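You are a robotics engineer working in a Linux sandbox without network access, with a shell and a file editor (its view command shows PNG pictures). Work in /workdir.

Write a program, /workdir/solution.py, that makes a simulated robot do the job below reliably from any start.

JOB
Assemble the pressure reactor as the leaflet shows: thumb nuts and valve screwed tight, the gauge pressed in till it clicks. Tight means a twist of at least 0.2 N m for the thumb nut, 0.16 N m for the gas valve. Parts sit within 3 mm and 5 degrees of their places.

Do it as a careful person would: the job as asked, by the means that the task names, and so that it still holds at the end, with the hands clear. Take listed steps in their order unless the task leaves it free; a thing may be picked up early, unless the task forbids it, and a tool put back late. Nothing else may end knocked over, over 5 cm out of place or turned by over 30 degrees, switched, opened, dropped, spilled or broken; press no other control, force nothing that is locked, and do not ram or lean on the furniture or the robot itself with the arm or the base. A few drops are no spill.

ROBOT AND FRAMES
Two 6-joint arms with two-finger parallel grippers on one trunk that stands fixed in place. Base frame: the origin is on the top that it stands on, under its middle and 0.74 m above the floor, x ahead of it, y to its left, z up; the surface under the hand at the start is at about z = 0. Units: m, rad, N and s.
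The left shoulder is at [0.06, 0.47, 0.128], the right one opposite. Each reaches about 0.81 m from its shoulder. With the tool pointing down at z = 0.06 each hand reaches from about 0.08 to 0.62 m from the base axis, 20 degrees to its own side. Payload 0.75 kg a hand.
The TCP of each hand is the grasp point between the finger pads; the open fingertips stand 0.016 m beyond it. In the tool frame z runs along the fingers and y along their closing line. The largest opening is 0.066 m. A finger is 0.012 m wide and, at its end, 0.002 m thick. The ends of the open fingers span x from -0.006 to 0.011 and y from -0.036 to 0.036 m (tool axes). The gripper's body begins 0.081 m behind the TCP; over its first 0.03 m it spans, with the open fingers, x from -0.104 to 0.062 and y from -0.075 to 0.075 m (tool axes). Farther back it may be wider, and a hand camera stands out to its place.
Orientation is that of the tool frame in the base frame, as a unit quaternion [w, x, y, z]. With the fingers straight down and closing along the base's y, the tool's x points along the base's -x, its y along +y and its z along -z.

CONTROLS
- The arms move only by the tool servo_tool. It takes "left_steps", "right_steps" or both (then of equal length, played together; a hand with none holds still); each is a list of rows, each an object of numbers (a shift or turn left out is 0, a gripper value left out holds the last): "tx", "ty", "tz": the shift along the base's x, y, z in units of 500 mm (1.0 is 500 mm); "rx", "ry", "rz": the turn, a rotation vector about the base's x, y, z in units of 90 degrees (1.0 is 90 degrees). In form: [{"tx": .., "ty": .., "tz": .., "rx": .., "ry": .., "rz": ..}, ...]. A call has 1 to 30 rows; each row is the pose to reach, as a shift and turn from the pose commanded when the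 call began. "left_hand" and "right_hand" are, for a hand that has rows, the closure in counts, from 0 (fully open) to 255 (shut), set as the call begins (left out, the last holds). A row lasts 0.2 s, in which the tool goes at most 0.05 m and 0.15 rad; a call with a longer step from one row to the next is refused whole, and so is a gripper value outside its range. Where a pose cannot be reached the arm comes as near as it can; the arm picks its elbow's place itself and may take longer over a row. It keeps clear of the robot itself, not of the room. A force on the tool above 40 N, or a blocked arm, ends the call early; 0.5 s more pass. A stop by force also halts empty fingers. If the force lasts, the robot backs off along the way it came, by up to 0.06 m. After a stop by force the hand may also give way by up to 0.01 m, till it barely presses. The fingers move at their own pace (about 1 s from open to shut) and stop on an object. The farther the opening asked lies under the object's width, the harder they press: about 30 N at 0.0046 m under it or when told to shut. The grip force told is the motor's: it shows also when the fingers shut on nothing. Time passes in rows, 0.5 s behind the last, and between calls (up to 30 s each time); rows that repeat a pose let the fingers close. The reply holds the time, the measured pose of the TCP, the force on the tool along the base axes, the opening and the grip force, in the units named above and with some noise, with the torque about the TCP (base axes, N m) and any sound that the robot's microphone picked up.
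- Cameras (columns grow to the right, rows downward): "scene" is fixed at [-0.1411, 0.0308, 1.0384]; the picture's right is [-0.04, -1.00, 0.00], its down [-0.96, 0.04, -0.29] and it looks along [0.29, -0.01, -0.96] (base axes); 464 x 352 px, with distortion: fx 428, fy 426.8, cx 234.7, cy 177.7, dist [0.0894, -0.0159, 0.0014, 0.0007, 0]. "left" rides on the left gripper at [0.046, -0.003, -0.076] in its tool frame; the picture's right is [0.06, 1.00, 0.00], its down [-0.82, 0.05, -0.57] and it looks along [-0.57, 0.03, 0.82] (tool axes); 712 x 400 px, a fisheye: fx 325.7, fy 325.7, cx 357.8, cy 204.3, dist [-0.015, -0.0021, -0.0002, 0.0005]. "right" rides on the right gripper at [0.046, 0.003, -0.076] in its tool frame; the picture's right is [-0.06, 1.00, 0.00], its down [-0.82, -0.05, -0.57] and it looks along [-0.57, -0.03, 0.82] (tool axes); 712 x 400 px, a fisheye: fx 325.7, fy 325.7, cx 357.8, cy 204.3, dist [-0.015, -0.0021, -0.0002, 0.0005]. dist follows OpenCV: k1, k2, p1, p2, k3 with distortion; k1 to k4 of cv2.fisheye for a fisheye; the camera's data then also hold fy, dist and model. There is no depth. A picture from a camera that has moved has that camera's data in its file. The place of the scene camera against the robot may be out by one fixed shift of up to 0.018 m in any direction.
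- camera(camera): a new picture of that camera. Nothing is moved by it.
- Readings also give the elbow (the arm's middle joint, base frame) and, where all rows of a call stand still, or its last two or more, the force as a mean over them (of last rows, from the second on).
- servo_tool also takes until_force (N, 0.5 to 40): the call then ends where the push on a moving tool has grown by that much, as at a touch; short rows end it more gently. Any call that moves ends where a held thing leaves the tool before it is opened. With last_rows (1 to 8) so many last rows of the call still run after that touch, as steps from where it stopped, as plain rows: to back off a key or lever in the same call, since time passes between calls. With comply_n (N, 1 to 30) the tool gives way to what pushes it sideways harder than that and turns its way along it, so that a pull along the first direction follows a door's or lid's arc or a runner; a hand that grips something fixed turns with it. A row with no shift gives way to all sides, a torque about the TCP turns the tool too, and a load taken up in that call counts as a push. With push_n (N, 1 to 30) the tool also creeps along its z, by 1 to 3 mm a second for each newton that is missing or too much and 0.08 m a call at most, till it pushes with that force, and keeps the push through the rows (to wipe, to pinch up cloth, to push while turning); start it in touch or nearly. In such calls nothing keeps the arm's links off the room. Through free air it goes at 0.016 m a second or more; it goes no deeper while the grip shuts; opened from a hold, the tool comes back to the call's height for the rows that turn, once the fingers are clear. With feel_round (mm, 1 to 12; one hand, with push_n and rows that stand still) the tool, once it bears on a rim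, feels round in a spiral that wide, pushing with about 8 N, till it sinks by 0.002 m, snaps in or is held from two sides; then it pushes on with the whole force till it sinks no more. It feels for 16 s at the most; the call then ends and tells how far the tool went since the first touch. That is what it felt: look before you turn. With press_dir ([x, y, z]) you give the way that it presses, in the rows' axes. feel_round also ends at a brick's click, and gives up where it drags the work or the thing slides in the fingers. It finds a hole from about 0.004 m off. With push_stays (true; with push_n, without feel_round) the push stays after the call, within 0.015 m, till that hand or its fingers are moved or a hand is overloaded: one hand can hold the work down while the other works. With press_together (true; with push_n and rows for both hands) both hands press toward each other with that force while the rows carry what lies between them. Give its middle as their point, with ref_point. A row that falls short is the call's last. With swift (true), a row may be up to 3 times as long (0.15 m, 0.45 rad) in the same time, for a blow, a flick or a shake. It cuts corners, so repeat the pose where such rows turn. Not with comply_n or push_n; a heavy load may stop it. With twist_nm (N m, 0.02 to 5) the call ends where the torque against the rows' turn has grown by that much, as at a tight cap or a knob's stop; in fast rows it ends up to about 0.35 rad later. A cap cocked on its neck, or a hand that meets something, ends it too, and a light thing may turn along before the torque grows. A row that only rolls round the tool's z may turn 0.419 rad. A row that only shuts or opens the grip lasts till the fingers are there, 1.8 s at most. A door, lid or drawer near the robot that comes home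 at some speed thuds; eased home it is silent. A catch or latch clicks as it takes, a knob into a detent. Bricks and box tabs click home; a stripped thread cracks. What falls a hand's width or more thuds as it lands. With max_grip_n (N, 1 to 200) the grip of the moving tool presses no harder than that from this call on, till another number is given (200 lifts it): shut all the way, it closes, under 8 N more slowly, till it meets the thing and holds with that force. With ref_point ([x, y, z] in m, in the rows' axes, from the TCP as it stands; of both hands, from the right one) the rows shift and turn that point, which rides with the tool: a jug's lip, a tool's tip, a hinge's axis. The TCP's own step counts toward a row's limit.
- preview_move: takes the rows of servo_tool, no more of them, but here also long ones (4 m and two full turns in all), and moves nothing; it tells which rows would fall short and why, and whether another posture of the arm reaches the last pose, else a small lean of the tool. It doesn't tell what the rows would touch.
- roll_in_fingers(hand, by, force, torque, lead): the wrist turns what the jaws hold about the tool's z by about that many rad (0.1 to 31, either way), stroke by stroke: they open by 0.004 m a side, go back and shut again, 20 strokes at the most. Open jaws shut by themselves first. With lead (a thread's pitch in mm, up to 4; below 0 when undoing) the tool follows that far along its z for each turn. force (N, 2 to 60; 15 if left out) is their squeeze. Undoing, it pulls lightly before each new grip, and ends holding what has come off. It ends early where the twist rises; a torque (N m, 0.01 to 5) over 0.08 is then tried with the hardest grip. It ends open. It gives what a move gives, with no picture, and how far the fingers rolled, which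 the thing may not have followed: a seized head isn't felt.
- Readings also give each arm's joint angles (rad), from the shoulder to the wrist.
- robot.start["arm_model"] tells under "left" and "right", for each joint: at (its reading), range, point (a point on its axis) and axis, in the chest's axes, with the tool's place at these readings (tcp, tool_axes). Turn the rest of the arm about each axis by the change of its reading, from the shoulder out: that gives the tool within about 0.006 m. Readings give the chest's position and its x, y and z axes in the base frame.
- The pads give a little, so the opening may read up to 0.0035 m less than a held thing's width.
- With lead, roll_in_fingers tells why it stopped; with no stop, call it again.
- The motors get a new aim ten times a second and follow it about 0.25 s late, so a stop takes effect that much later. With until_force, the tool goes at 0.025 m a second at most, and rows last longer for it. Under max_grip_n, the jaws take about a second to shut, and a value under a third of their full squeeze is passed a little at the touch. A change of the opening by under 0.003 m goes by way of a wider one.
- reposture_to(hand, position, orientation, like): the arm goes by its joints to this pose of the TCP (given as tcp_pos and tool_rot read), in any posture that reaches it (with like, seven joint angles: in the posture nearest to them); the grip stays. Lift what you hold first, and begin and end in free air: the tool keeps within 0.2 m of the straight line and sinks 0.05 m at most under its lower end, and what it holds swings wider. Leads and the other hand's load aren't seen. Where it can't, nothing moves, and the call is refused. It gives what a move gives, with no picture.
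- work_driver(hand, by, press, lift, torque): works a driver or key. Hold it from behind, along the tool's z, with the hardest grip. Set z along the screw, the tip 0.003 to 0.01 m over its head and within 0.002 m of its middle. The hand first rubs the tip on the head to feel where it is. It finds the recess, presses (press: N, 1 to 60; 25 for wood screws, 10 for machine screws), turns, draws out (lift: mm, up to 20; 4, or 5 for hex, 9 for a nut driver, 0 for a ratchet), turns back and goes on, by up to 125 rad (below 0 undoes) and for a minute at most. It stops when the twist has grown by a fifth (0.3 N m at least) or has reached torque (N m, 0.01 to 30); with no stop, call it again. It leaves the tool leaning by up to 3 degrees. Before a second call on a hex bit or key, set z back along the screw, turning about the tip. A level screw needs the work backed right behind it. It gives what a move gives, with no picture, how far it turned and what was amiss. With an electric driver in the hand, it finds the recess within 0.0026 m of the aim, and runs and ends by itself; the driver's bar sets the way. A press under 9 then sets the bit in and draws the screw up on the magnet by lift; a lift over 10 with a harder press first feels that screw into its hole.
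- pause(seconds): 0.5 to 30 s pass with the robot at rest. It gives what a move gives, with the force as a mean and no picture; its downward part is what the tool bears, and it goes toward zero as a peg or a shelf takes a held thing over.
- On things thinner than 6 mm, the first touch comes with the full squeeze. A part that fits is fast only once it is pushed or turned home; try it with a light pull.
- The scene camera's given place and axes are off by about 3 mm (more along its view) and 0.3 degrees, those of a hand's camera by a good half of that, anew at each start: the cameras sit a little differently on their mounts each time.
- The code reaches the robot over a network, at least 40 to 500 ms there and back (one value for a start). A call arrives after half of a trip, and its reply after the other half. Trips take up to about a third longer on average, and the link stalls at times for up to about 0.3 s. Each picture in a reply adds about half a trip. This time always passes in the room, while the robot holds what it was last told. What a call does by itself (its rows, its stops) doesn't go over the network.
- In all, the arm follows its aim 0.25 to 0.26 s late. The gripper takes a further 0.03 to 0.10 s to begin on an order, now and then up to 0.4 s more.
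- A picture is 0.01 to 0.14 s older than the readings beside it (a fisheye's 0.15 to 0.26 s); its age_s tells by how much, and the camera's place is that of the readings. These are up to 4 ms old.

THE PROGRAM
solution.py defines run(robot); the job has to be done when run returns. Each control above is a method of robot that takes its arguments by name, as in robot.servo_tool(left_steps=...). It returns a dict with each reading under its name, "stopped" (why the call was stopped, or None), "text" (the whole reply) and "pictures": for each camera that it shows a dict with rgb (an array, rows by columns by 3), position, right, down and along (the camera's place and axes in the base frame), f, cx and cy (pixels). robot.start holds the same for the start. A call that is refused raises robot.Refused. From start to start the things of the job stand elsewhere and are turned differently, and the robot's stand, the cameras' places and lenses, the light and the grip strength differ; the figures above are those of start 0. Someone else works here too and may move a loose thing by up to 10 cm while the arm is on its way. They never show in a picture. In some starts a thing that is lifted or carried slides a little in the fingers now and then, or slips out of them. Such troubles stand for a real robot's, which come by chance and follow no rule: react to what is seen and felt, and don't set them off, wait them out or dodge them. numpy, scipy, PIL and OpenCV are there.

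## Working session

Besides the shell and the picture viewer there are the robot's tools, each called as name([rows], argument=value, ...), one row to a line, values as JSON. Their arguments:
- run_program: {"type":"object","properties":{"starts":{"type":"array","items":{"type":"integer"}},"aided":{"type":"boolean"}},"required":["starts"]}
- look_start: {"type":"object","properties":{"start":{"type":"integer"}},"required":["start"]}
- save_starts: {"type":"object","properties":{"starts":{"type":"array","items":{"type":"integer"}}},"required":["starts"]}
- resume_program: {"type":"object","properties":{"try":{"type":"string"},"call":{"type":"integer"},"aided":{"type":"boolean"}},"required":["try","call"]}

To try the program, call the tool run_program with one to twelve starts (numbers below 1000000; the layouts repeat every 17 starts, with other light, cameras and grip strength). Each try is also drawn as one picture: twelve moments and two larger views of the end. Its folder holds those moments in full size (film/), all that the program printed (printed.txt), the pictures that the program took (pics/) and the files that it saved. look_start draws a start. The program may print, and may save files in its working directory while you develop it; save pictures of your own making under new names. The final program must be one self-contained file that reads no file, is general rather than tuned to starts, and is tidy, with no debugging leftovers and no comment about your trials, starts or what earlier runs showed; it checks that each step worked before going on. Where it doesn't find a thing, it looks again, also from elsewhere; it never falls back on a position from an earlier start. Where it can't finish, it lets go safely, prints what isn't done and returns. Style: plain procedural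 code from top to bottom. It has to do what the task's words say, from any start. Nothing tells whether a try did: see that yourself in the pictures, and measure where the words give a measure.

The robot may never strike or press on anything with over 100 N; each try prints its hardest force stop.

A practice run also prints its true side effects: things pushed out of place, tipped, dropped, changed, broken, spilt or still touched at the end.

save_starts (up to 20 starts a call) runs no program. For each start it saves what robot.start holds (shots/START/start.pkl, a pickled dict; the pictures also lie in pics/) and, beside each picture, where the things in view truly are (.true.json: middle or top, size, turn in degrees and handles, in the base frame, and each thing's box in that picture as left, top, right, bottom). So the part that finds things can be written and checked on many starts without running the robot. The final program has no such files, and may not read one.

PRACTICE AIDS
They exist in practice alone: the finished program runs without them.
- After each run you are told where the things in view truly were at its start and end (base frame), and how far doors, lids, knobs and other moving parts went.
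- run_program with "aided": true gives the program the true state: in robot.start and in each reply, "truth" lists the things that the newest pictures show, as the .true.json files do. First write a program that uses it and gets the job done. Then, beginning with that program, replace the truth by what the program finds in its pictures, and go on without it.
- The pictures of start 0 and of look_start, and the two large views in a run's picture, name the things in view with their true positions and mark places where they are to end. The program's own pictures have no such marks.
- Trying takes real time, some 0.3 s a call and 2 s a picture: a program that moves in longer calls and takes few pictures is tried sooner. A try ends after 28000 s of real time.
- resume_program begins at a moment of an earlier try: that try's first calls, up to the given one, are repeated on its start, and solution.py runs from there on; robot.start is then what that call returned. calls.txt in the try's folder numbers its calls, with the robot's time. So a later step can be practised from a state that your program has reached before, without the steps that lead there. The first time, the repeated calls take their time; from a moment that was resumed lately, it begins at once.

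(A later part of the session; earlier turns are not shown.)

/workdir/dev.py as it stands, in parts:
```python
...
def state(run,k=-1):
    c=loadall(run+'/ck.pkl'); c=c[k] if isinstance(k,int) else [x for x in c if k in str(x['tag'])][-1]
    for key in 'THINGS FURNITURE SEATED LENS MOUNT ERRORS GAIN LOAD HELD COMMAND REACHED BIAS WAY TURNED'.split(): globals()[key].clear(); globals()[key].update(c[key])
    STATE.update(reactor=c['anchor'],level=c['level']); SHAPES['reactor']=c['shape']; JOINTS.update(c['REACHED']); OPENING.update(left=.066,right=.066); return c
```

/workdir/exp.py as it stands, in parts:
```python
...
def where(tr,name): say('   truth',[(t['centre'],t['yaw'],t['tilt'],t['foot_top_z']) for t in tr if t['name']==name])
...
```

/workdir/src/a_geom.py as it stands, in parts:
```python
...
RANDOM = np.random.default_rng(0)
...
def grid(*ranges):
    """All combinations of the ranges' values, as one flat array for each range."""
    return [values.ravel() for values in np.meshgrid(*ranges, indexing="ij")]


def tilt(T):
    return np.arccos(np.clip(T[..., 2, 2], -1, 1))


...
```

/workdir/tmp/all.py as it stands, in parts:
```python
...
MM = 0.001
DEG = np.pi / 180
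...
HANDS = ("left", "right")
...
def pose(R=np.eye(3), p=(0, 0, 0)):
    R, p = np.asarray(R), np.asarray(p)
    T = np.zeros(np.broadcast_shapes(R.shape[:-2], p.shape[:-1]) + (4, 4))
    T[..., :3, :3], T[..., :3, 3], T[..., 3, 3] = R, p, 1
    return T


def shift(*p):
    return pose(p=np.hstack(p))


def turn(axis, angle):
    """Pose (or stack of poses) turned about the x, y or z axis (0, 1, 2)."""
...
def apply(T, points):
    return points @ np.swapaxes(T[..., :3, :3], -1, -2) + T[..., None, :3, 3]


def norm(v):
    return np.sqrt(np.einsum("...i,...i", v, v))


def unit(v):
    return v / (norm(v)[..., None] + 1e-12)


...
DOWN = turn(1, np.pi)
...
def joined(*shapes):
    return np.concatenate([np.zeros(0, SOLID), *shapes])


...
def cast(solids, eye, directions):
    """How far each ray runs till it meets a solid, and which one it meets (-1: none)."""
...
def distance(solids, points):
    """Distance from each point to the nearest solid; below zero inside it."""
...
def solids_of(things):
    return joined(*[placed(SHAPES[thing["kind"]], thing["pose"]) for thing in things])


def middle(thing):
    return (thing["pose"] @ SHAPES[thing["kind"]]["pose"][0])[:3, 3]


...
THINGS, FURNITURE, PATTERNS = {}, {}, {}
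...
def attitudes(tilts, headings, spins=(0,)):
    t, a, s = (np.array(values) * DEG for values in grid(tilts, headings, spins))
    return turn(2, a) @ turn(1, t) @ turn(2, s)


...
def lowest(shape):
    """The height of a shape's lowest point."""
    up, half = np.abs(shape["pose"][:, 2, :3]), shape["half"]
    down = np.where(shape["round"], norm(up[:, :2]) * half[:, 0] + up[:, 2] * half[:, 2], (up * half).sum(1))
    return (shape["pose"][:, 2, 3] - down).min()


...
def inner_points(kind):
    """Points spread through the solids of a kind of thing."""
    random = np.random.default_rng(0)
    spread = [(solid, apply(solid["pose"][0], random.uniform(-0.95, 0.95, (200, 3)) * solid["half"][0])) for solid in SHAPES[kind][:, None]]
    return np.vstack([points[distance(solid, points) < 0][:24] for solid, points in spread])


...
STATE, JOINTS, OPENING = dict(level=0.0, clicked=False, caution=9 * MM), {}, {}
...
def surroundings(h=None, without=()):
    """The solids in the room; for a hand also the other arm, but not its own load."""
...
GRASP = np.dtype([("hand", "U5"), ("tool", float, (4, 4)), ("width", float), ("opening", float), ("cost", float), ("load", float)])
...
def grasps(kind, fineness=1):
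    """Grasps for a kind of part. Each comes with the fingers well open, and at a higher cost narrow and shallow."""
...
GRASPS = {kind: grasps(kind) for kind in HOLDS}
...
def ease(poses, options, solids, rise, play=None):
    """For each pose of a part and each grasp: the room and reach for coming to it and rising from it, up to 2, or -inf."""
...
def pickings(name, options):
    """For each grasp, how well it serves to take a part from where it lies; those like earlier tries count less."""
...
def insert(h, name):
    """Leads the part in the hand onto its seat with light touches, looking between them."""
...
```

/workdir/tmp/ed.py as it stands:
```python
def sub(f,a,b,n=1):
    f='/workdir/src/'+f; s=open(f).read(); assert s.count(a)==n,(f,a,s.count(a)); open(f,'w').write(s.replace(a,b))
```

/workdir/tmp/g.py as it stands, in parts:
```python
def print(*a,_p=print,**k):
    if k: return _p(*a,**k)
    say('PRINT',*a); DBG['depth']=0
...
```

```bash
cd /workdir && cat src/h_look.py src/i_stock.py src/l_screw.py src/m_main.py; cat tmp/dbg.py; cat tmp/b.py
```

```text
# ---------------------------------------------------------------- taking pictures

# Where the left hand stands for the survey (x, y, z), and its camera's heading and slope; the right one mirrors it.
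SURVEY = [(0.20, 0.21, 0.21, 100, 100), (0.16, 0.10, 0.24, 65, 50), (0.29, 0.33, 0.25, 45, 100), (0.30, 0.07, 0.23, 5, 80),
          (0.14, 0.15, 0.24, -30, 50), (0.16, 0.35, 0.22, -25, 55), (0.32, 0.36, 0.24, -70, 60), (0.27, 0.35, 0.22, -105, 50),
          (0.36, 0.26, 0.24, -150, 60), (0.34, 0.09, 0.23, -185, 95)]


def place_of(picture):
    """The camera's pose as the robot reads it."""
    u, _, v = np.linalg.svd(np.c_[picture["right"], picture["down"], picture["along"]])
    return pose(u @ v, picture["position"])


def align(view):
    """Sets a view's joints and pose from the camera's place at the moment of the picture."""
    h = view["hand"]
    view["q"][h] = joints_for(h, view["q"][h], view["read"] @ inverse(MOUNT[h]))
    view["pose"] = camera_pose(h, view["q"][h])
    return view


def photograph(h):
    picture = STATE["robot"].camera(camera=h)["pictures"][h]
    LENS[h] = dict({key: picture[key] for key in ("f", "fy", "cx", "cy", "dist")}, size=picture["rgb"].shape[1::-1])
    view = dict(hand=h, rgb=np.ascontiguousarray(picture["rgb"]), read=place_of(picture), q=dict(JOINTS), opening=dict(OPENING))
    return align(view) if h in MOUNT else view


def sweep(h, stray=0):
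    """Pictures of one hand's side of the bench; with stray, from places a little off the usual ones."""
    side, views = -SIGN[h], []
    make_way(h)
    for x, y, z, heading, slope in SURVEY + stray * RANDOM.uniform(-1, 1, np.shape(SURVEY)) * [0.03, 0.03, 0, 30, 10]:
        try:
            travel(h, reading(h, poised([x, side * y, z], side * heading * DEG, slope * DEG)), **jaws(h, 4 * MM))
        except Setback:
            continue
        views.append(photograph(h))
    return views


def survey():
    """Looks over the whole bench with both hands, and learns the arms' errors and the light from the pictures."""
    FURNITURE["unseen"] = block((120, 700), (-700, 700), (0, 160), BLACK, edges=False)
    views = []
    for h in HANDS:
        own = sweep(h)
        if len(own) < len(SURVEY) / 2:
            raise Setback(f"the {h} hand couldn't look round")
        mounts = np.array([inverse(forward(h, view["q"][h])) @ view["read"] for view in own])
        MOUNT[h] = pose(Rotation.from_matrix(mounts[:, :3, :3]).mean().as_matrix(), mounts[:, :3, 3].mean(0))
        views += map(align, own)
    del FURNITURE["unseen"]
    calibrate(views)
    balance(views)
    return views


def viewpoint(h, points, solids, distances, slopes, taken):
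    """The posture from which a camera best sees points, unlike the views already taken; None if there is none."""
    centre = points.mean(0)
    far, heading, slope = grid(distances, np.arange(0, 360, 15) * DEG, np.array(slopes) * DEG)
    T = poised(np.zeros(3), heading, slope)
    gaze = T[:, :3, :3] @ turn(1, -24 * DEG)[:3, 2]
    eyes = centre - far[:, None] * gaze
    T[:, :3, 3] = eyes - T[:, :3, :3] @ MOUNT[h][:3, 3]
    q = reading(h, T)
    merit = -2 * far - 0.04 * norm(np.nan_to_num(q) - JOINTS[h])
    for view in taken:
        merit -= 0.9 * (gaze @ unit(centre - view["pose"][:3, 3])) ** 4
    free = np.flatnonzero(room(h, q, carried(h), surroundings(h)) > 0.024)
    for k in free:
        merit[k] += (cast(solids, eyes[k], unit(points - eyes[k]))[0] > norm(points - eyes[k]) - 5 * MM).mean()
    return next((q[k] for k in free[np.argsort(-merit[free])][:5] if route(h, q[k]) is not None), None)


def look_at(h, points, solids, distances, slopes, taken=()):
    """A picture of points past the solids, as a list that is empty where the arm has no place to stand."""
    if OPENING[h] < 0.06:
        set_fingers(h, 0.066)
    goal = viewpoint(h, points, solids, distances, slopes, taken)
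    if goal is None:
        return []
    travel(h, goal)
    return [photograph(h)]


def points_of(thing):
    return apply(thing["pose"], inner_points(thing["kind"])[::3])


# ---------------------------------------------------------------- taking stock

NUTS = ("first nut", "second nut", "third nut", "fourth nut")
PARTS = ("head", "gasket", "liner", "lid", *NUTS, "valve", "gauge")
SUPPORTS = dict(board=(0,), head=(0.02, 0.012, 0), gasket=(0.026, 0.012, 0))
BENCH_BOX = np.array([[-0.06, -0.48, 0], [0.6, 0.54, 0.106]])


def kind_of(name):
    return name.split()[-1]


def find_parts(names, views, box, supports=None):
    """Looks for parts in a box of space, and notes those that it finds."""
    field = gather(views, *box, 4 * MM, joined(POLE, solids_of(THINGS.values())))
    for name in names:
        kind = kind_of(name)
        thing = find(kind, field, supports or SUPPORTS.get(kind, (0, 0.012)))
        if thing:
            THINGS[name] = thing
            if kind == "gasket" and abs(thing["pose"][2, 3] - 0.026) < 0.007:
                THINGS.setdefault("stand", body("stand", thing["pose"]))


def take_stock(views):
    """Finds the reactor, what stands round it and the parts."""
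    THINGS.clear()
    field = gather(views, (0.1, -0.6, 0), (0.7, 0.4, 0.125), 8 * MM, POLE)
    for kind in ("reactor", "leaflet"):
        thing = find(kind, field, [0])
        if thing is None:
            raise Setback(f"the {kind} wasn't found")
        THINGS[kind] = thing
    find_parts(("first board", "second board", *PARTS), views, BENCH_BOX)
    feet = np.array([lowest(solids_of([thing])) for thing in THINGS.values()])
    STATE["level"] = np.median(feet[np.argsort(np.abs(feet))[:7]])
    STATE["reactor"] = THINGS["reactor"]["pose"]
    behind, beside = THINGS["leaflet"]["pose"][0, 3], THINGS["reactor"]["pose"][1, 3]
    FURNITURE["wall"] = block((0, 200), (-900, 900), (0, 900), WHITE, shift(behind + 0.13, 0, 0), False)
    FURNITURE["equipment"] = joined(*[block((160, 900), ends, (0, 210), WHITE, shift(0, beside, 0), False)
                                      for ends in ((-900, -440), (580, 900))])


def search_round(name, place):
    """Looks for a part near the place where it was last, from several sides."""
    ring = apply(turn(2, np.arange(8) * 45 * DEG), np.array([[0.04, 0, 0.02], [0.1, 0, 0.02]])).reshape(-1, 3) + [*place[:2], 0]
    FURNITURE["unseen"] = block((-150, 150), (-150, 150), (0, 90), BLACK, shift(*place[:2], 0), False)
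    views = []
    for h in sorted(HANDS, key=lambda h: norm(SHOULDER[h] - place)):
        make_way(h)
        for _ in range(3):
            views += look_at(h, ring, solids_of(THINGS.values()), (0.25, 0.31), (45, 60, 75), views)
        find_parts([name], views, (np.r_[place[:2] - 0.16, 0], np.r_[place[:2] + 0.16, 0.106]))
        if name in THINGS:
            break
    del FURNITURE["unseen"]
    axis = THINGS["reactor"]["pose"][:2, 3]
    if name not in THINGS and norm(place[:2] - axis) < 0.15:
        find_parts([name], views, (np.r_[axis - 0.08, 0.1], np.r_[axis + 0.08, 0.24]), (0.112, 0.127, 0.14))


def search(name):
    """Finds a part that isn't where it was thought to be: first near there, then all over the bench."""
    if name in THINGS:
        search_round(name, middle(THINGS.pop(name)))
    if name not in THINGS:
        find_parts([name], [view for h in HANDS for view in sweep(h, 1)], BENCH_BOX + np.outer([-1, 1], [0.04, 0.06, 0]))
    if name not in THINGS:
        raise Setback(f"the {name} wasn't found")


# ---------------------------------------------------------------- screwing

# For turning a part: the fingertips' height, how far it surely runs free, and the step from there on (rad).
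THREADS = dict(nut=(0.148, 36.6, 0.3), valve=(0.181, 18.0, 0.1))
TURNED = {name: 0.0 for name in PARTS}
FULL_ROLL, FINE_ROLL, PITCH, KNOB = 2.7, 0.1, 1.25 * MM, 25.2 * MM
SNUG, TIGHT = 0.075, 0.27


def upright(h, tips):
    """The posture with the fingertips at a place, and the tool as near to upright as the arm's reach allows."""
    outward = tips - SHOULDER[h]
    leans = turn(2, np.arctan2(outward[1], outward[0])) @ turn(1, -np.arange(0, 14, 0.5) * DEG)
    q = reading(h, shift(tips) @ leans @ DOWN @ shift(0, 0, -0.016))
    return q[np.argmax(q[:, 2] > UPPER_BEND + 19 * DEG)]


def rolled(h, q, roll):
    """The tool's pose in a posture, with the wrist at a roll, counted clockwise."""
    return forward(h, bent(h, np.r_[q[:5], SIGN[h] * roll]))


def roll_of(h):
    return SIGN[h] * JOINTS[h][5]


def spin(h, angle, drop=0.0, **options):
    """Rolls the wrist, with the other joints eased but for a light push down."""
    start = eased(h)
    start[:5] += np.linalg.lstsq(jacobian(h, start, tool(h)[:3, 3])[:, :5], np.r_[np.zeros(5), -drop], rcond=None)[0]
    start[5] = COMMAND[h][5]
    rolls = np.linspace(0, SIGN[h] * angle, int(abs(angle) / 0.38) + 2)[1:]
    if not send(h, [*between(h, [COMMAND[h], start], 0.047)[1:], *start + np.outer(rolls, np.eye(6)[5])], **options):
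        raise Setback(f"the {h} wrist was held up")


def twist_felt(h):
    """The torque with which the work resists a clockwise turn."""
    return -np.dot(STATE["reply"][h + "_wrist_torque"], forward(h, JOINTS[h])[:3, 2])


def first_roll(h, name, q):
    """The roll at which a stroke begins: far back, and for the valve square to its flats."""
    if name != "valve":
        return -FULL_ROLL
    ahead = yaw(rolled(h, q, -FULL_ROLL) @ DOWN) - yaw(seat_of(name) @ SEATED[name])
    return -FULL_ROLL + ahead % np.pi


def stroke(h, name, torque):
    """Turns the part between the fingers as far as the wrist goes, or till it resists with the torque. Tells if it did."""
    (_, free, near), step, centre = THREADS[kind_of(name)], FINE_ROLL, tool(h)[:2, 3]
    while roll_of(h) < FULL_ROLL - 0.05 and norm(tool(h)[:2, 3] - centre) < 4 * MM:
        before = roll_of(h)
        spin(h, min(step, FULL_ROLL - before), 3 * MM, twist_nm=0.6)
        felt, gone = twist_felt(h), roll_of(h) - before
        TURNED[name] += gone
        height = max(SEATED[name][2, 3] - PITCH * gone / (2 * np.pi), HEIGHTS[kind_of(name)][2])
        set_seated(name, shift(height * Z) @ turn(2, yaw(SEATED[name]) - gone))
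        if felt > (torque if TURNED[name] > free else TIGHT):
            return True
        step = FINE_ROLL if felt > 0.15 else max(free - TURNED[name], near if felt < SNUG else FINE_ROLL)
    return False


def screw(name, torque):
    """Turns a nut or the valve down, stroke by stroke, till it resists with the torque. Gives the hand that did it."""
    if name not in SEATED:
        put_on(name)
    height, clear = shift(THREADS[kind_of(name)][0] * Z), 0.036 * Z
    tips = (seat_of(name) @ height)[:3, 3]
    h = STATE["hand"] = min(HANDS, key=lambda h: norm(SHOULDER[h] - tips))
    make_way(h)
    q = upright(h, tips + clear)
    travel(h, np.r_[q[:5], SIGN[h] * first_roll(h, name, q)], **jaws(h, KNOB + 16 * MM))
    fit_reactor([photograph(h)])
    tips = (seat_of(name) @ height)[:3, 3]
    try:
        for _ in range(16):
            q = upright(h, tips)
            settle(h, rolled(h, q, roll_of(h)), 1.2 * MM, 1.5 * MM, 0.016 * Z)
            if not grip(h, KNOB):
                set_seated(name, None)
                raise Setback(f"the fingers missed the {name}")
            tight = stroke(h, name, torque)
            tips[:2] += np.clip(0.5 * ((tool(h) @ shift(0.016 * Z))[:2, 3] - tips[:2]), -0.5 * MM, 0.5 * MM)
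            ease_off(h)
            set_fingers(h, KNOB + 16 * MM)
            if tight:
                return h
            if name == "valve":
                glide(h, rolled(h, upright(h, tips + 0.02 * Z), roll_of(h)))
            spin(h, first_roll(h, name, q) - roll_of(h))
        raise Setback(f"the {name} doesn't get tight")
    finally:
        if OPENING[h] < KNOB + 10 * MM:
            ease_off(h)
            set_fingers(h, KNOB + 16 * MM)
        glide(h, rolled(h, upright(h, tips + clear), roll_of(h)), touching=True)


def screw_down(name, torque):
    """Screws a part to its seat, and looks whether it has gone all the way."""
    h = screw(name, torque)
    set_seated(name, None)
    if not sits_right(h, name, HEIGHTS[kind_of(name)][2]):
        raise Setback(f"the {name} isn't down on its seat")


def tighten_nuts():
    """Goes round the nuts crosswise till none gives way any more, for each one that is drawn up slackens the others."""
    for rounds in range(6):
        before = dict(TURNED)
        for name in NUTS:
            screw(name, TIGHT)
        if rounds and max(TURNED[name] - before[name] for name in NUTS) < 0.35 + 0.1 * rounds:
            return
    raise Setback("the nuts keep giving way")


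# ---------------------------------------------------------------- the job

def get_ready():
    take_stock(survey())


def clear_hands():
    for h in HANDS:
        make_way(h)


def recover(start_anew):
    """Opens a hand that has lost its part, and lays down a part that has slid far in the fingers, or to start anew."""
    FURNITURE.pop("unseen", None)
    call("pause", seconds=1)
    for h, thing in HELD.items():
        if thing is None:
            continue
        if h not in IN_STEP:
            get_in_step(h)
        slid = abs(OPENING[h] - thing["width"]) > 3 * MM
        engaged = on_seat(thing["name"]) and height_of(thing) < HEIGHTS[thing["kind"]][0] + 10 * MM
        if OPENING[h] < 3 * MM or (engaged and (slid or STATE["clicked"])):
            thing["lost"] = True
            let_go(h)
            continue
        if engaged:
            lift_off(h)
        if slid or start_anew:
            thing["width"] = OPENING[h]
            put_down(h, place_for(h))


def attempt(step, *arguments):
    """Does a step, and after a setback does it again from the state that things are in. Tells whether it worked."""
    for tries in range(10):
        try:
            if tries:
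                recover(tries % 2 == 0)
            step(*arguments)
            return True
        except Setback as setback:
            print(f"Setback: {setback}.")
    return False


def run(robot):
    STATE["robot"] = robot
    take_readings(robot.start)
    steps = [("finding the parts", get_ready)]
    steps += [(f"putting on the {name}", put_on, name) for name in ("liner", "lid", "gasket", "head", *NUTS)]
    steps += [(f"screwing down the {name}", screw_down, name, SNUG) for name in NUTS]
    steps += [("tightening the nuts", tighten_nuts), ("putting on the valve", put_on, "valve"),
              ("tightening the valve", screw_down, "valve", TIGHT), ("pressing in the gauge", put_on, "gauge")]
    while steps and attempt(*steps[0][1:]):
        steps.pop(0)
    if steps:
        attempt(recover, True)
    attempt(clear_hands)
    print("Not done: " + "; ".join(step[0] for step in steps) + "." if steps else "The reactor is assembled.")
# ---- development hooks (not part of the final program)
import pickle,time,traceback,copy,os
np.set_printoptions(linewidth=220,suppress=True,precision=2)
FL=open('log.txt','w',buffering=1); PK=open('views.pkl','wb'); DBG=dict(n=0,v=0,truth=None,depth=0); FT=open('fits.pkl','wb'); CK=open('ck.pkl','wb')
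def say(*a): print('%d t%.0f c%.0f'%(DBG['n'],STATE.get('reply',{}).get('time',0),time.process_time()),*a,file=FL)
def mm(v): return (np.asarray(v)*1e3).round(1)
def sound(r): return [l[:200] for l in r['text'].split('\n') if not l.startswith(('left_','right_','chest','time','left joints','right joints','stops so far'))]
class Proxy:
    def __init__(s,r): s.r=r; s.Refused=r.Refused; s.start=r.start
    def __getattr__(s,k):
        def f(**kw):
            r=getattr(s.r,k)(**kw); DBG['n']+=1; DBG['truth']=r.get('truth')
            if k not in('camera',) and sound(r): say('TEXT',k,sound(r))
            return r
        return f
def hook(name,after=None,before=None):
    f=globals()[name]
    def g(*a,**k):
        if before: before(*a,**k)
        try: r=f(*a,**k)
        except Setback as e:
            if not getattr(e,'said',0): say('SETBACK in',name,e); e.said=1
            raise
        if after: after(r,*a,**k)
        return r
    g.__name__=name; globals()[name]=g
def _ph(v,h):
    v['truth']=DBG['truth']; v['n']=DBG['v']; v['call']=DBG['n']; DBG['v']+=1
    pickle.dump(dict(v,rgb=cv2.imencode('.png',v['rgb'])[1]),PK); PK.flush()
hook('photograph',_ph)
def strip(t): return {k:v for k,v in t.items() if k in('kind','pose','doubt','match','shown','error','tally')}
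def _f0(things,views,blurs,others=()):
    DBG['f0']=[strip(t) for t in things],[(v['n'],v['pose'],v.get('doubt')) for v in views]
def _f1(r,things,views,blurs,others=()):
    if DBG.get('finding'): return
    pickle.dump(dict(call=DBG['n'],t0=DBG['f0'][0],v0=DBG['f0'][1],t1=[strip(t) for t in things],v1=[v['pose'] for v in views],blurs=blurs,others=[strip(t) for t in others],seated=dict(SEATED),cal=(LENS,MOUNT,ERRORS,GAIN,LOAD)),FT); FT.flush(); DBG['k']=DBG.get('k',-1)+1
    say('  fit#%d'%DBG['k'],[v['n'] for v in views],*['%s m%.2f n%d d%s r%s e%s'%(t['kind'],t['match'],t['shown'],mm(middle(t)-middle(u)),(rotvec(t['pose']@inverse(u['pose']))/DEG).round(1),mm(t['error'][3:])) for t,u in zip(things,DBG['f0'][0])])
hook('fit',_f1,_f0)
hook('find',lambda r,k,*a:(DBG.update(finding=0),say('find',k,r and (mm(middle(r)),round(tilt(r['pose'])/DEG),round(float(r['match']),2)),all_true(k) if 'reactor' in STATE and DBG['n']>50 else '')),lambda *a:DBG.update(finding=1))
hook('plan_shove',lambda r,n:say('DRAG',n,r[0],mm(r[1][:3,3]),round(tilt(r[1]@DOWN)/DEG),mm(r[2]),mm(r[3])))
hook('plan',lambda r,n:say('PLAN',n,None) if r[0] is None else say('PLAN',n,r[0]['hand'],'w',mm(r[0]['width']),'open',mm(r[0]['opening']),'slant',round(tilt(r[0]['tool']@DOWN)/DEG),'at',mm(middle(THINGS[n])),'relay',None if r[1] is None else (mm(r[1][:3,3]),round(tilt(r[1])/DEG))))
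def rel(h):
    t=HELD[h]
    if not t: return ''
    n=[k for k,v in THINGS.items() if v is t][0]; T=inverse(seat_of(n))@t['pose']
    return 'seat %s tilt %.1f'%(mm(T[:3,3]),tilt(T)/DEG) if norm(T[:2,3])<.03 else ''
def _gl(r,h,T,*a,**k):
    if not DBG['depth']: say('  glide',h,mm(difference(tool(h),T)[3:]),rel(h),STATE['reply'][h+'_contact_force'],mm(OPENING[h]),'' if r else 'CUT')
hook('glide',_gl)
def _se(r,h,T,across=0,height=0,point=(0,0,0)):
    n=DBG['n']-DBG['depth']; DBG['depth']=0; e=-miss_at(h,T,point); say('  settle',h,n,mm(e[3:]),(e[:3]/DEG).round(1),rel(h),STATE['reply'][h+'_contact_force'])
hook('settle',_se,lambda *a,**k:DBG.update(depth=DBG['n']))
hook('grip',lambda r,h,w:say('  grip',h,mm(OPENING[h]),mm(w),STATE['reply'][h+'_grip_force'],r))
hook('travel',lambda r,h,g,**k:say('  travel',h,mm(tool(h)[:3,3]),mm(difference(forward(h,JOINTS[h]),forward(h,g))[3:])) if THINGS else 0)
hook('measure',lambda r,h,n,c:say('MEASURE',n,rel(h)))
hook('inspect',lambda T,h,n,*a,**k:say('INSPECT',n,None,true_of(n)) if T is None else say('INSPECT',n,mm(T[:3,3]),'tilt %.1f yaw %.1f'%(tilt(T)/DEG,yaw(T)/DEG),true_of(n)))
for _n in('pick','insert','put_down','search','put_on'): hook(_n,None,lambda *a,_n=_n:say(_n.upper(),*[x for x in a if isinstance(x,str)]))
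KEEP='THINGS FURNITURE SEATED LENS MOUNT ERRORS GAIN LOAD HELD COMMAND REACHED BIAS WAY IN_STEP TURNED'.split()
def checkpoint(tag):
    pickle.dump(dict(tag=tag,n=DBG['n'],level=STATE['level'],anchor=STATE['reactor'],shape=SHAPES['reactor'],**{k:globals()[k] for k in KEEP+[k for k in('PROGRESS',) if k in globals()]}),CK); CK.flush(); say('CHECKPOINT',tag)
def loadall(f):
    o=[]; f=open(f,'rb')
    while True:
        try: o.append(pickle.load(f))
        except EOFError: return o
def restore(run,n):
    c=[c for c in loadall('/workdir/runs/%s/ck.pkl'%run) if c['n']==n][-1]
    for k in [k for k in KEEP if k in c]: globals()[k].clear(); globals()[k].update(c[k])
    STATE['reactor']=c.get('anchor',THINGS['reactor']['pose'])
    STATE['level']=c['level']; SHAPES['reactor']=c['shape']; DBG['n']=n
MV=open('mov.pkl','wb')
def _s0(h,aims,**k): DBG['s0']=(JOINTS[h],COMMAND[h],BIAS[h],h in IN_STEP)
def _s1(r,h,aims,**k):
    R=STATE['reply']; pickle.dump(dict(n=DBG['n'],h=h,q0=DBG['s0'][0],c0=DBG['s0'][1],bias=DBG['s0'][2],instep=DBG['s0'][3],aims=np.array(aims),q=JOINTS[h],ok=r,load=LOAD[h],opt=k,force=R[h+'_contact_force'],torque=R[h+'_wrist_torque'],t=R['time'],touching=DBG.get('touching')),MV); MV.flush()
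hook('send',_s1,_s0)
hook('drive',None,lambda h,p,touching=False,**k:DBG.update(touching=touching))

def true_of(n):
    w={'nut':'thumb nut','valve':'gas valve','gauge':'pressure gauge','head':'reactor head','lid':'liner lid','liner':'white liner','gasket':'red gasket'}[kind_of(n)]
    T=[t for t in DBG['truth'] or [] if t['name']==w]
    if not T: return ''
    t=min(T,key=lambda t:norm(np.array(t['centre'][:2])-seat_of(n)[:2,3])); return 'TRUE %s %s yaw %s tilt %s z %s'%(n,t['centre'],t['yaw'],t['tilt'],t['foot_top_z'])
def _sp(r,h,a,drop=0,**k):
    n=DBG.get('name'); say('  spin %.2f felt %.3f lag %.2f turned %.1f'%(a,twist_felt(h),SIGN[h]*(COMMAND[h]-JOINTS[h])[5]/DEG,TURNED[n]),mm((inverse(seat_of(n))@tool(h)@shift(0,0,.016))[:3,3]),STATE['reply'][h+'_contact_force'],mm(OPENING[h]),true_of(n),true_of('head')[-28:])
hook('spin',_sp)
hook('screw',None,lambda n,t:(DBG.update(name=n),say('SCREW',n,t)))
def _nu(r,h,T,*a,**k):
    if not DBG['depth']: say('    nudge',rel(h),STATE['reply'][h+'_contact_force'],HELD[h] and true_of([k for k,v in THINGS.items() if v is HELD[h]][0]))
hook('nudge',_nu)
WORD={'nut':'thumb nut','valve':'gas valve','gauge':'pressure gauge','head':'reactor head','lid':'liner lid','liner':'white liner','gasket':'red gasket'}
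def all_true(k): return 'TRUE %s'%[(t['centre'],t['tilt']) for t in DBG['truth'] or [] if t['name']==WORD.get(k)]
_run=run
def print(*a,_p=print,**k):
    if k: return _p(*a,**k)
    say('PRINT',*a); DBG['depth']=0
hook('attempt',lambda r,s,*a:(say('STEP',s.__name__,a,r),'reactor' in STATE and checkpoint((s.__name__,*a))))
def run(robot):
    try: _run(Proxy(robot))
    except Exception: say(traceback.format_exc())
```

```bash
cd /workdir && grep -n "def plan_drag" -A32 runs/042_start160/solution.py; grep -n "def dislodge" -A16 runs/042_start160/solution.py; cat dev.py | head -120
```

```text
1448:def plan_drag(name):
1449-    """A hand, its pose with the shut fingertips on top of a part, and a shift that draws the part toward free bench."""
1450-    thing, others = THINGS[name], surroundings(without=[THINGS[name]])
1451-    points, eye = apply(thing["pose"], inner_points(thing["kind"])), middle(thing) + Z
1452-    tops = eye + unit(points - eye) * cast(solids_of([thing]), eye, unit(points - eye))[0][:, None]
1453-    tops = tops[tops[:, 2] > tops[:, 2].max() - 2 * MM]
1454-    crest = tops[np.argmax(distance(others, tops + 0.03 * Z) - 0.9 * norm(tops - tops.mean(0)))]
1455-    ways = 0.05 * turn(2, np.arange(0, 360, 20) * DEG)[:, :3, 0]
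1456-    tools = shift(crest) @ attitudes([0, 15, 30, 45], range(0, 360, 30), range(0, 360, 45)) @ DOWN @ shift(0, 0, -0.016)
1457-    options = np.array([(h, T, 0, 0, 0, 0) for h in HANDS for T in tools], GRASP)
1458-    scores = ease(pose(p=np.vstack([0 * X, ways])), options, others, 0.04)
1459-    open_way = np.min([distance(others, points + share * ways[:, None] + 2 * MM * Z) for share in (0.2, 0.5, 1)], (0, 2)) > -MM
1460-    gain = np.where(open_way, 40 * distance(others, crest + ways + 0.03 * Z), -np.inf)
1461-    merit = np.minimum(scores[:1], scores[1:]) + gain[:, None] - tilt(options["tool"] @ DOWN) + 0.3 * RANDOM.random(scores[1:].shape)
1462-    if not np.isfinite(merit.max()):
1463-        raise Setback(f"the {name} can't be reached where it is")
1464-    way, option = np.unravel_index(merit.argmax(), merit.shape)
1465-    return str(options["hand"][option]), options["tool"][option], ways[way]
1466-
1467-
1468-# ---------------------------------------------------------------- picking and placing
1469-
1470-SEATED, BARE_REACTOR = {}, SHAPES["reactor"]
1471-
1472-
1473-def all_but(*things):
1474-    return [other for other in THINGS.values() if not any(other is thing for thing in things)]
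1475-
1476-
1477-def on_seat(name):
1478-    """Whether a part was last on the upright line on which it belongs."""
1479-    return name in THINGS and norm((THINGS[name]["pose"] - seat_of(name))[:2, 3]) < 12 * MM
1480-
1569:def dislodge(name):
1570-    """Draws a part that can't be grasped where it lies out into the open."""
1571-    h, T, way = plan_drag(name)
1572-    make_way(h)
1573-    travel(h, reading(h, T @ shift(0, 0, -0.045)), **jaws(h, 2 * MM))
1574-    THINGS[name]["lost"] = True
1575-    settle(h, shift(5 * MM * Z) @ T)
1576-    if glide(h, shift(-4 * MM * Z) @ T, 3 * MM, touching=True):
1577-        glide(h, shift(way - 4 * MM * Z) @ T, 5 * MM, touching=True)
1578-    back_off(h)
1579-
1580-
1581-def set_seated(name, T):
1582-    """Makes a part, at a pose relative to its seat, one with the reactor's shape; None takes it off again."""
1583-    THINGS.pop(name, None)
1584-    if T is None:
1585-        THINGS[name] = body(kind_of(name), seat_of(name) @ SEATED.pop(name))
# dev loader: all src files in one namespace + log conversion
import glob,pickle,time,sys,json,mont
exec(compile(''.join(open(f).read() for f in sorted(glob.glob('/workdir/src/*.py'))),'/workdir/tmp/all.py','exec'))
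open('/workdir/tmp/all.py','w').write(''.join(open(f).read() for f in sorted(glob.glob('/workdir/src/*.py'))))
np.set_printoptions(linewidth=200,suppress=True,precision=2)
def readq_(r,h):
    q=np.delete(np.array(r[h+'_joint angles']),2); w,x,y,z=r[h+'_tool_rot']
    T=pose(Rotation.from_quat([x,y,z,w]).as_matrix(),r[h+'_tcp_pos'])
    W=np.r_[[1/.0006]*3,[1/.0001]*3]; F=forward(h,q); J=jacobian(h,q,F[:3,3])
    return q+np.linalg.lstsq(np.vstack([J*W[:,None],np.eye(6)/.0003]),np.r_[difference(T,F)*W,np.zeros(6)],rcond=None)[0]
def given(p):
    u,_,v=np.linalg.svd(np.c_[p['right'],p['down'],p['along']]); return pose(u@v,p['position'])
def oldviews(run):
    V=[]; r=pickle.load(open('/workdir/shots/%d/start.pkl'%int(run.split('start')[1]),'rb'))
    for h in HANDS: MOUNT[h]=inverse(forward(h,readq_(r,h)))@given(r['pictures'][h])
    for e in pickle.load(open('/workdir/runs/%s/log.pkl'%run,'rb')):
        h=e['h']; p=e['pic']; q={s:readq_(e['r'],s) for s in HANDS}
        LENS[h]=dict({k:p[k] for k in('f','fy','cx','cy','dist')},size=p['rgb'].shape[1::-1])
        MOUNT.setdefault(h,inverse(forward(h,q[h]))@given(p))
        F=forward(h,q[h]); W=np.r_[[1/.0002]*3,[1/.00006]*3]; q[h]=q[h]+np.linalg.lstsq(np.vstack([jacobian(h,q[h],F[:3,3])*W[:,None],np.eye(6)/.003]),np.r_[difference(given(p)@inverse(MOUNT[h]),F)*W,np.zeros(6)],rcond=None)[0]
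        V.append(dict(hand=h,rgb=p['rgb'],q=q,opening={s:e['r'][s+'_opening'] for s in HANDS},pose=camera_pose(h,q[h]),truth=e.get('truth'),tag=e.get('tag'),given=given(p)))
    return V
def reset():
    MOUNT.clear()
    for h in HANDS: ERRORS[h]=np.zeros(15)
def crop(v,c,rad,S=None,size=400,others=None,cam=None):
    cam=v['pose'] if cam is None else cam; h=v['hand']; c=np.array(c); u=project(h,cam,c); r=rad/norm(c-cam[:3,3])*325; z=size/(2*r)
    M=np.array([[-z,0,size/2+z*u[0]],[0,-z,size/2+z*u[1]]]); im=cv2.warpAffine(np.ascontiguousarray(v['rgb'][:,:,::-1]),M,(size,size),flags=cv2.INTER_CUBIC)
    if S is not None and len(S):
        P,_=outline(S,cam[:3,3],.008); d=P-cam[:3,3]; A=S if others is None else joined(S,others); ok=cast(A,cam[:3,3],unit(d))[0]>norm(d)-.0005
        for x,y in project(h,cam,P[ok])*-z+M[:,2]:
            if 0<=x<size-1 and 0<=y<size-1: im[int(y):int(y)+2,int(x):int(x)+2]=(255,0,255)
    return im
def show(ims,cols): mont.mont(ims,'/workdir/tmp/m.png',cols,1)
NAME={'white liner':'liner','liner lid':'lid','red gasket':'gasket','reactor head':'head','thumb nut':'nut','gas valve':'valve','pressure gauge':'gauge','parts board':'board'}
REACT={0:(.235,-.06),6:(.235,-.06),14:(.235,-.06),1:(.285,-.01),5:(.285,-.01),8:(.285,-.01),9:(.285,-.01),2:(.285,.09),4:(.285,.09),3:(.335,-.06),13:(.335,-.06),7:(.285,-.06),10:(.285,-.06),11:(.235,.04),12:(.235,-.01),16:(.235,-.01),15:(.335,-.01)}
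CENTRE=dict(liner=[0,0,.0455],lid=[0,0,.0075],gasket=[0,0,.003],head=[0,0,.021],nut=[0,0,.0155],valve=[.008,0,.03],gauge=[0,0,.0375],board=[0,0,.012],reactor=[0,0,0])
def centre(t): return apply(t['pose'],np.array([CENTRE[t['kind']]]))[0]
def truthlist(V):
    seen={}
    for v in V:
        for t in v['truth'] or []:
            if t['name'] in NAME: seen[(t['name'],tuple(np.round(t['centre'],2)))]=t
    o=[]
    for t in seen.values():
        if all(t['name']!=u['name'] or norm(np.array(t['centre'])-u['centre'])>.01 for u in o): o.append(t)
    return o
def truththings(V,s):
    o=[body('reactor',shift(*REACT[s%17],0))]; o[0]['true']=np.r_[REACT[s%17],0]
    for t in truthlist(V):
        k=NAME[t['name']]
        if t['tilt']>5: continue
        R=turn(2,(t['yaw']+dict(board=90,gauge=-90).get(k,0))*DEG); c=np.array(t['centre'])
        if k=='board': c[2]=.012
        o.append(body(k,shift(c)@R@shift(-np.array(CENTRE[k])))); o[-1]['true']=c
    return o
def scan(s):
    f=sorted(glob.glob('/workdir/runs/*_start%d/scan.pkl'%s))[-1]; V,L,M=pickle.load(open(f,'rb')); LENS.update(L); MOUNT.update(M)
    for h in HANDS: ERRORS[h]=np.zeros(15); GAIN[h]=np.ones(3); HELD[h]=None; LOAD[h]=0
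    THINGS.clear(); FURNITURE.clear(); JOINTS.update(V[-1]['q']); OPENING.update(V[-1]['opening'])
    for v in V: align(v)
    return V
import os
SCANS=list(range(102,120))+[122]
def cal(s):
    V=scan(s); f='/workdir/tmp/c_%d.pkl'%s
    if os.path.exists(f):
        E,G=pickle.load(open(f,'rb')); ERRORS.update(E); GAIN.update(G)
        for v in V: align(v)
    else:
        calibrate(V); balance(V); pickle.dump((ERRORS,GAIN),open(f,'wb'))
    return V
def loadall(f):
    o=[]; f=open('/workdir/runs/'+f,'rb')
    while True:
        try: o.append(pickle.load(f))
        except (EOFError,pickle.UnpicklingError): return o
def runviews(run):
    V=loadall(run+'/views.pkl'); return {v['n']:v for v in V}
def decoded(v):
    return dict(v,rgb=cv2.imdecode(v['rgb'],1)) if v['rgb'].ndim<3 else dict(v)
def setup_fit(f,V):
    for a,b in zip((LENS,MOUNT,ERRORS,GAIN,LOAD),f['cal']): a.update(b)
    SEATED.clear(); SEATED.update(f['seated']); SHAPES['reactor']=joined(BARE_REACTOR,*[placed(SHAPES[kind_of(n)],SEATS[n]@T) for n,T in SEATED.items()])
    return [dict(decoded(V[n]),pose=T,doubt=d) for n,T,d in f['v0']]
def state(run,k=-1):
    c=loadall(run+'/ck.pkl'); c=c[k] if isinstance(k,int) else [x for x in c if k in str(x['tag'])][-1]
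    for key in 'THINGS FURNITURE SEATED LENS MOUNT ERRORS GAIN LOAD HELD COMMAND REACHED BIAS WAY TURNED'.split(): globals()[key].clear(); globals()[key].update(c[key])
    STATE.update(reactor=c['anchor'],level=c['level']); SHAPES['reactor']=c['shape']; JOINTS.update(c['REACHED']); OPENING.update(left=.066,right=.066); return c
```

```bash
cd /workdir && cat > tmp/t44.py <<'E'
import sys; sys.path.insert(0,'/workdir')
from dev import *
c=state('042_start164','liner'); THINGS['lid']['pose']=shift(.078,.006,0)
name='lid'
for n,t in THINGS.items(): print(n,(middle(t)*1e3).round())
print(STATE['level'])
thing, others = THINGS[name], surroundings(without=[THINGS[name]])
shape, points, eye = solids_of([thing]), apply(thing["pose"], inner_points(thing["kind"])), middle(thing) + Z
tops = eye + unit(points - eye) * cast(shape, eye, unit(points - eye))[0][:, None]
tops = tops[tops[:, 2] > tops[:, 2].max() - 2 * MM]
crest = tops[np.argmax(distance(others, tops + 0.03 * Z) - 0.9 * norm(tops - tops.mean(0)))]
print(crest*1e3)
ways = np.tile(0.05 * turn(2, np.arange(0, 360, 20) * DEG)[:, :3, 0], (2, 1))
on_top, foot = np.arange(len(ways)) < len(ways) / 2, np.r_[points.mean(0)[:2], lowest(shape) + 6 * MM]
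behind = foot - unit(ways) * (((foot - points) @ unit(ways).T).max(0)[:, None] + 12 * MM)
starts = np.where(on_top[:, None], crest + 5 * MM * Z, behind)
ways *= np.where(on_top, 1, 1.25)[:, None]
for step in (45,30):
    tools = attitudes([0, 15, 30, 45], range(0, 360, step), range(0, 360, 45)) @ DOWN @ shift(0, 0, -0.016)
    options = np.array([(h, T, 0, 0, 0, 0) for h in HANDS for T in tools], GRASP)
    t0=time.process_time()
    a=ease(pose(p=starts), options, joined(others, shape), 0.04); b=ease(pose(p=starts + ways), options, others, 0.04)
    print(time.process_time()-t0)
    open_way = np.min([distance(others, points + share * ways[:, None] + 2 * MM * Z) for share in (0.2, 0.5, 1)], (0, 2))
    for k in range(len(ways)): print(on_top[k],(ways[k]*1e3).round(),np.isfinite(a[k]).sum(),np.isfinite(b[k]).sum(),np.isfinite(a[k]+b[k]).sum(),(open_way[k]*1e3).round(1))
E
python3 tmp/t44.py
```

```text
reactor [235.  41.   5.]
leaflet [454. -36. 131.]
first board [ 193. -171.    5.]
second board [266. 285.   6.]
head [311. 276.  26.]
gasket [203. 297.  30.]
stand [203. 297.  20.]
lid [78.  6. 10.]
first nut [ 168. -273.   24.]
second nut [314. -50.  14.]
third nut [  54. -226.   13.]
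fourth nut [  73. -113.   25.]
valve [ 242. -218.   43.]
gauge [ 77. -42.  51.]
-0.0005170936304001415
[77.1  16.57 15.  ]
10.115261392999999
True [50.  0.  0.] 2 5 0 22.2
True [47. 17.  0.] 2 6 0 25.1
True [38. 32.  0.] 2 25 0 25.4
True [25. 43.  0.] 2 30 0 23.5
True [ 9. 49.  0.] 2 19 0 20.7
True [-9. 49.  0.] 2 32 0 17.4
True [-25.  43.   0.] 2 22 0 11.7
True [-38.  32.   0.] 2 1 0 -5.6
True [-47.  17.   0.] 2 0 0 -14.0
True [-50.   0.   0.] 2 0 0 -16.7
True [-47. -17.   0.] 2 0 0 -16.7
True [-38. -32.   0.] 2 0 0 -14.9
True [-25. -43.   0.] 2 0 0 -0.8
True [ -9. -49.   0.] 2 0 0 -1.3
True [  9. -49.   0.] 2 0 0 -0.7
True [ 25. -43.   0.] 2 11 0 6.3
True [ 38. -32.   0.] 2 16 0 14.6
True [ 47. -17.   0.] 2 29 0 22.3
False [62.  0.  0.] 0 0 0 10.1
False [59. 21.  0.] 0 0 0 13.6
False [48. 40.  0.] 0 2 0 24.2
False [31. 54.  0.] 0 2 0 25.3
False [11. 62.  0.] 0 2 0 21.9
False [-11.  62.   0.] 0 0 0 17.9
False [-31.  54.   0.] 2 0 0 11.4
False [-48.  40.   0.] 4 0 0 -6.8
False [-59.  21.   0.] 0 0 0 -14.0
False [-62.   0.   0.] 0 0 0 -16.8
False [-59. -21.   0.] 0 0 0 -16.7
False [-48. -40.   0.] 2 0 0 -14.2
False [-31. -54.   0.] 0 0 0 0.8
False [-11. -62.   0.] 0 0 0 -0.8
False [ 11. -62.   0.] 0 0 0 -1.8
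False [ 31. -54.   0.] 0 3 0 5.0
False [ 48. -40.   0.] 0 4 0 15.5
False [ 59. -21.   0.] 0 0 0 13.7
16.929460702
True [50.  0.  0.] 8 9 0 22.2
True [47. 17.  0.] 8 14 0 25.1
True [38. 32.  0.] 8 40 0 25.4
True [25. 43.  0.] 8 51 1 23.5
True [ 9. 49.  0.] 8 57 3 20.7
True [-9. 49.  0.] 8 55 3 17.4
True [-25.  43.   0.] 8 36 3 11.7
True [-38.  32.   0.] 8 1 0 -5.6
True [-47.  17.   0.] 8 0 0 -14.0
True [-50.   0.   0.] 8 0 0 -16.7
True [-47. -17.   0.] 8 0 0 -16.7
True [-38. -32.   0.] 8 0 0 -14.9
True [-25. -43.   0.] 8 0 0 -0.8
True [ -9. -49.   0.] 8 0 0 -1.3
True [  9. -49.   0.] 8 0 0 -0.7
True [ 25. -43.   0.] 8 12 0 6.3
True [ 38. -32.   0.] 8 30 0 14.6
True [ 47. -17.   0.] 8 29 0 22.3
False [62.  0.  0.] 0 2 0 10.1
False [59. 21.  0.] 0 1 0 13.6
False [48. 40.  0.] 0 4 0 24.2
False [31. 54.  0.] 0 4 0 25.3
False [11. 62.  0.] 0 10 0 21.9
False [-11.  62.   0.] 0 12 0 17.9
False [-31.  54.   0.] 1 9 0 11.4
False [-48.  40.   0.] 5 0 0 -6.8
False [-59.  21.   0.] 4 0 0 -14.0
False [-62.   0.   0.] 2 0 0 -16.8
False [-59. -21.   0.] 2 0 0 -16.7
False [-48. -40.   0.] 4 0 0 -14.2
False [-31. -54.   0.] 1 0 0 0.8
False [-11. -62.   0.] 5 0 0 -0.8
False [ 11. -62.   0.] 7 0 0 -1.8
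False [ 31. -54.   0.] 9 1 0 5.0
False [ 48. -40.   0.] 0 4 0 15.5
False [ 59. -21.   0.] 0 5 0 13.7
```

```bash
cd /workdir && cat > tmp/t45.py <<'E'
import sys; sys.path.insert(0,'/workdir')
from dev import *
c=state('042_start164','liner'); THINGS['lid']['pose']=shift(.078,.006,0)
for skip in (None,'gauge'):
    if skip: g=THINGS.pop(skip)
    for fine in (1,3):
        o=grasps('lid',fine); s=pickings('lid',o); print(skip,fine,np.isfinite(s).sum(),s.max())
THINGS['gauge']=g
o=GRASPS['gauge']; s=pickings('gauge',o); print(np.isfinite(s).sum(),s.max())
THINGS.pop('gauge')
for p in [(.078,.006),(.085,.006),(.09,.006),(.1,.006),(.11,0),(.078,.02),(.078,.03),(.078,.04),(.06,.05),(.04,.07),(0,.08),(-.04,.07)]:
    THINGS['lid']['pose']=shift(*p,0); o=GRASPS['lid']; s=pickings('lid',o); print(p,np.isfinite(s).sum(),s.max())
E
python3 tmp/t45.py
```

```text
None 1 0 -inf
None 3 0 -inf
gauge 1 0 -inf
gauge 3 0 -inf
96 1.9996214432947481
(0.078, 0.006) 0 -inf
(0.085, 0.006) 0 -inf
(0.09, 0.006) 9 1.5148763228737925
(0.1, 0.006) 12 1.426069177643682
(0.11, 0) 30 1.3805740072406116
(0.078, 0.02) 0 -inf
(0.078, 0.03) 0 -inf
(0.078, 0.04) 6 1.213231746218547
(0.06, 0.05) 34 1.8743201032474723
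(0.04, 0.07) 53 1.874320103256474
(0, 0.08) 37 1.742178636997711
(-0.04, 0.07) 66 1.8743201030592331
```

```bash
cd /workdir && cat tmp/ed.py && python3 - <<'E'
import sys; sys.path.insert(0,'/workdir/tmp')
from ed import sub
sub('src/j_plan.py','''    ways = np.tile(0.05 * turn(2, np.arange(0, 360, 20) * DEG)[:, :3, 0], (2, 1))
    on_top, foot = np.arange(len(ways)) < len(ways) / 2, np.r_[points.mean(0)[:2], lowest(shape) + 6 * MM]
    behind = foot - unit(ways) * (((foot - points) @ unit(ways).T).max(0)[:, None] + 12 * MM)
    starts = np.where(on_top[:, None], crest + 5 * MM * Z, behind)
    ways *= np.where(on_top, 1, 1.25)[:, None]
    tools = attitudes([0, 15, 30, 45], range(0, 360, 45), range(0, 360, 45)) @ DOWN @ shift(0, 0, -0.016)
    options = np.array([(h, T, 0, 0, 0, 0) for h in HANDS for T in tools], GRASP)
    scores = np.minimum(ease(pose(p=starts), options, joined(others, shape), 0.04), ease(pose(p=starts + ways), options, others, 0.04))
    open_way = np.min([distance(others, points + share * ways[:, None] + 2 * MM * Z) for share in (0.2, 0.5, 1)], (0, 2)) > -MM
    gain = np.where(open_way, 40 * distance(others, crest + 0.05 * unit(ways) + 0.03 * Z) - on_top, -np.inf)
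    merit = scores + gain[:, None] - tilt(options["tool"] @ DOWN) + 0.4 * RANDOM.random(scores.shape)
''','''    on_top, far, heading = grid([1, 0], [0.025, 0.05], np.arange(0, 360, 30) * DEG)
    ahead, foot = turn(2, heading)[:, :3, 0], np.r_[points.mean(0)[:2], lowest(shape) + 6 * MM]
    behind = foot - ahead * (((foot - points) @ ahead.T).max(0)[:, None] + 12 * MM)
    starts, moves = np.where(on_top[:, None], crest + 5 * MM * Z, behind), far[:, None] * ahead
    ways = moves + 12 * MM * (1 - on_top[:, None]) * ahead
    tools = attitudes([0, 15, 30, 45], range(0, 360, 30), range(0, 360, 45)) @ DOWN @ shift(0, 0, -0.016)
    options = np.array([(h, T, 0, 0, 0, 0) for h in HANDS for T in tools], GRASP)
    scores = np.minimum(ease(pose(p=starts), options, joined(others, shape), 0.04), ease(pose(p=starts + ways), options, others, 0.04))
    open_way = np.min([distance(others, points + share * moves[:, None] + 2 * MM * Z) for share in (0.2, 0.5, 1)], (0, 2)) > -MM
    gain = np.where(open_way, 40 * distance(others, crest + moves + 0.03 * Z) - on_top, -np.inf)
    merit = scores + gain[:, None] - tilt(options["tool"] @ DOWN) + 0.4 * RANDOM.random(scores.shape)
''')
E
time python3 tmp/t43.py; cat src/a_geom.py | sed -n 1,80p
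```

```text
def sub(f,a,b,n=1):
    f='/workdir/src/'+f; s=open(f).read(); assert s.count(a)==n,(f,a,s.count(a)); open(f,'w').write(s.replace(a,b))
import cv2
import numpy as np
from scipy.spatial.transform import Rotation

cv2.setNumThreads(1)

MM = 0.001
DEG = np.pi / 180
X, Y, Z = np.eye(3)
HANDS = ("left", "right")
OTHER = {"left": "right", "right": "left"}
RANDOM = np.random.default_rng(0)


# ---------------------------------------------------------------- geometry

def pose(R=np.eye(3), p=(0, 0, 0)):
    R, p = np.asarray(R), np.asarray(p)
    T = np.zeros(np.broadcast_shapes(R.shape[:-2], p.shape[:-1]) + (4, 4))
    T[..., :3, :3], T[..., :3, 3], T[..., 3, 3] = R, p, 1
    return T


def shift(*p):
    return pose(p=np.hstack(p))


def turn(axis, angle):
    """Pose (or stack of poses) turned about the x, y or z axis (0, 1, 2)."""
    i, j = (axis + 1) % 3, (axis + 2) % 3
    T = np.zeros(np.shape(angle) + (4, 4))
    T[..., 3, 3] = T[..., axis, axis] = 1
    T[..., i, i] = T[..., j, j] = np.cos(angle)
    T[..., j, i] = np.sin(angle)
    T[..., i, j] = -T[..., j, i]
    return T


def inverse(T):
    R = np.swapaxes(T[..., :3, :3], -1, -2)
    return pose(R, -(R @ T[..., :3, 3:])[..., 0])


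def apply(T, points):
    return points @ np.swapaxes(T[..., :3, :3], -1, -2) + T[..., None, :3, 3]


def norm(v):
    return np.sqrt(np.einsum("...i,...i", v, v))


def unit(v):
    return v / (norm(v)[..., None] + 1e-12)


def wrap(angle, period=2 * np.pi):
    return (angle + period / 2) % period - period / 2


def rotvec(T):
    return Rotation.from_matrix(T[..., :3, :3]).as_rotvec()


def twist(x):
    """Pose from a rotation vector followed by a shift."""
    return pose(cv2.Rodrigues(np.array(x[:3], float))[0], x[3:])


def difference(A, B):
    """Turn and shift, in base axes, that take pose B to pose A."""
    return np.concatenate([rotvec(A @ inverse(B)), A[..., :3, 3] - B[..., :3, 3]], -1)


def grid(*ranges):
    """All combinations of the ranges' values, as one flat array for each range."""
    return [values.ravel() for values in np.meshgrid(*ranges, indexing="ij")]


def tilt(T):
    return np.arccos(np.clip(T[..., 2, 2], -1, 1))Traceback (most recent call last):
  File "<stdin>", line 3, in <module>
  File "/workdir/tmp/ed.py", line 2, in sub
    f='/workdir/src/'+f; s=open(f).read(); assert s.count(a)==n,(f,a,s.count(a)); open(f,'w').write(s.replace(a,b))
                           ~~~~^^^
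FileNotFoundError: [Errno 2] No such file or directory: '/workdir/src/src/j_plan.py'
Traceback (most recent call last):
  File "/workdir/tmp/t43.py", line 6, in <module>
    if g is None: print(None, plan_shove('lid')); break
                              ~~~~~~~~~~^^^^^^^
  File "/workdir/tmp/all.py", line 1483, in plan_shove
    raise Setback(f"the {name} can't be reached where it is")
dev.Setback: the lid can't be reached where it is

real	0m26.789s
user	0m32.088s
sys	0m1.961s
```

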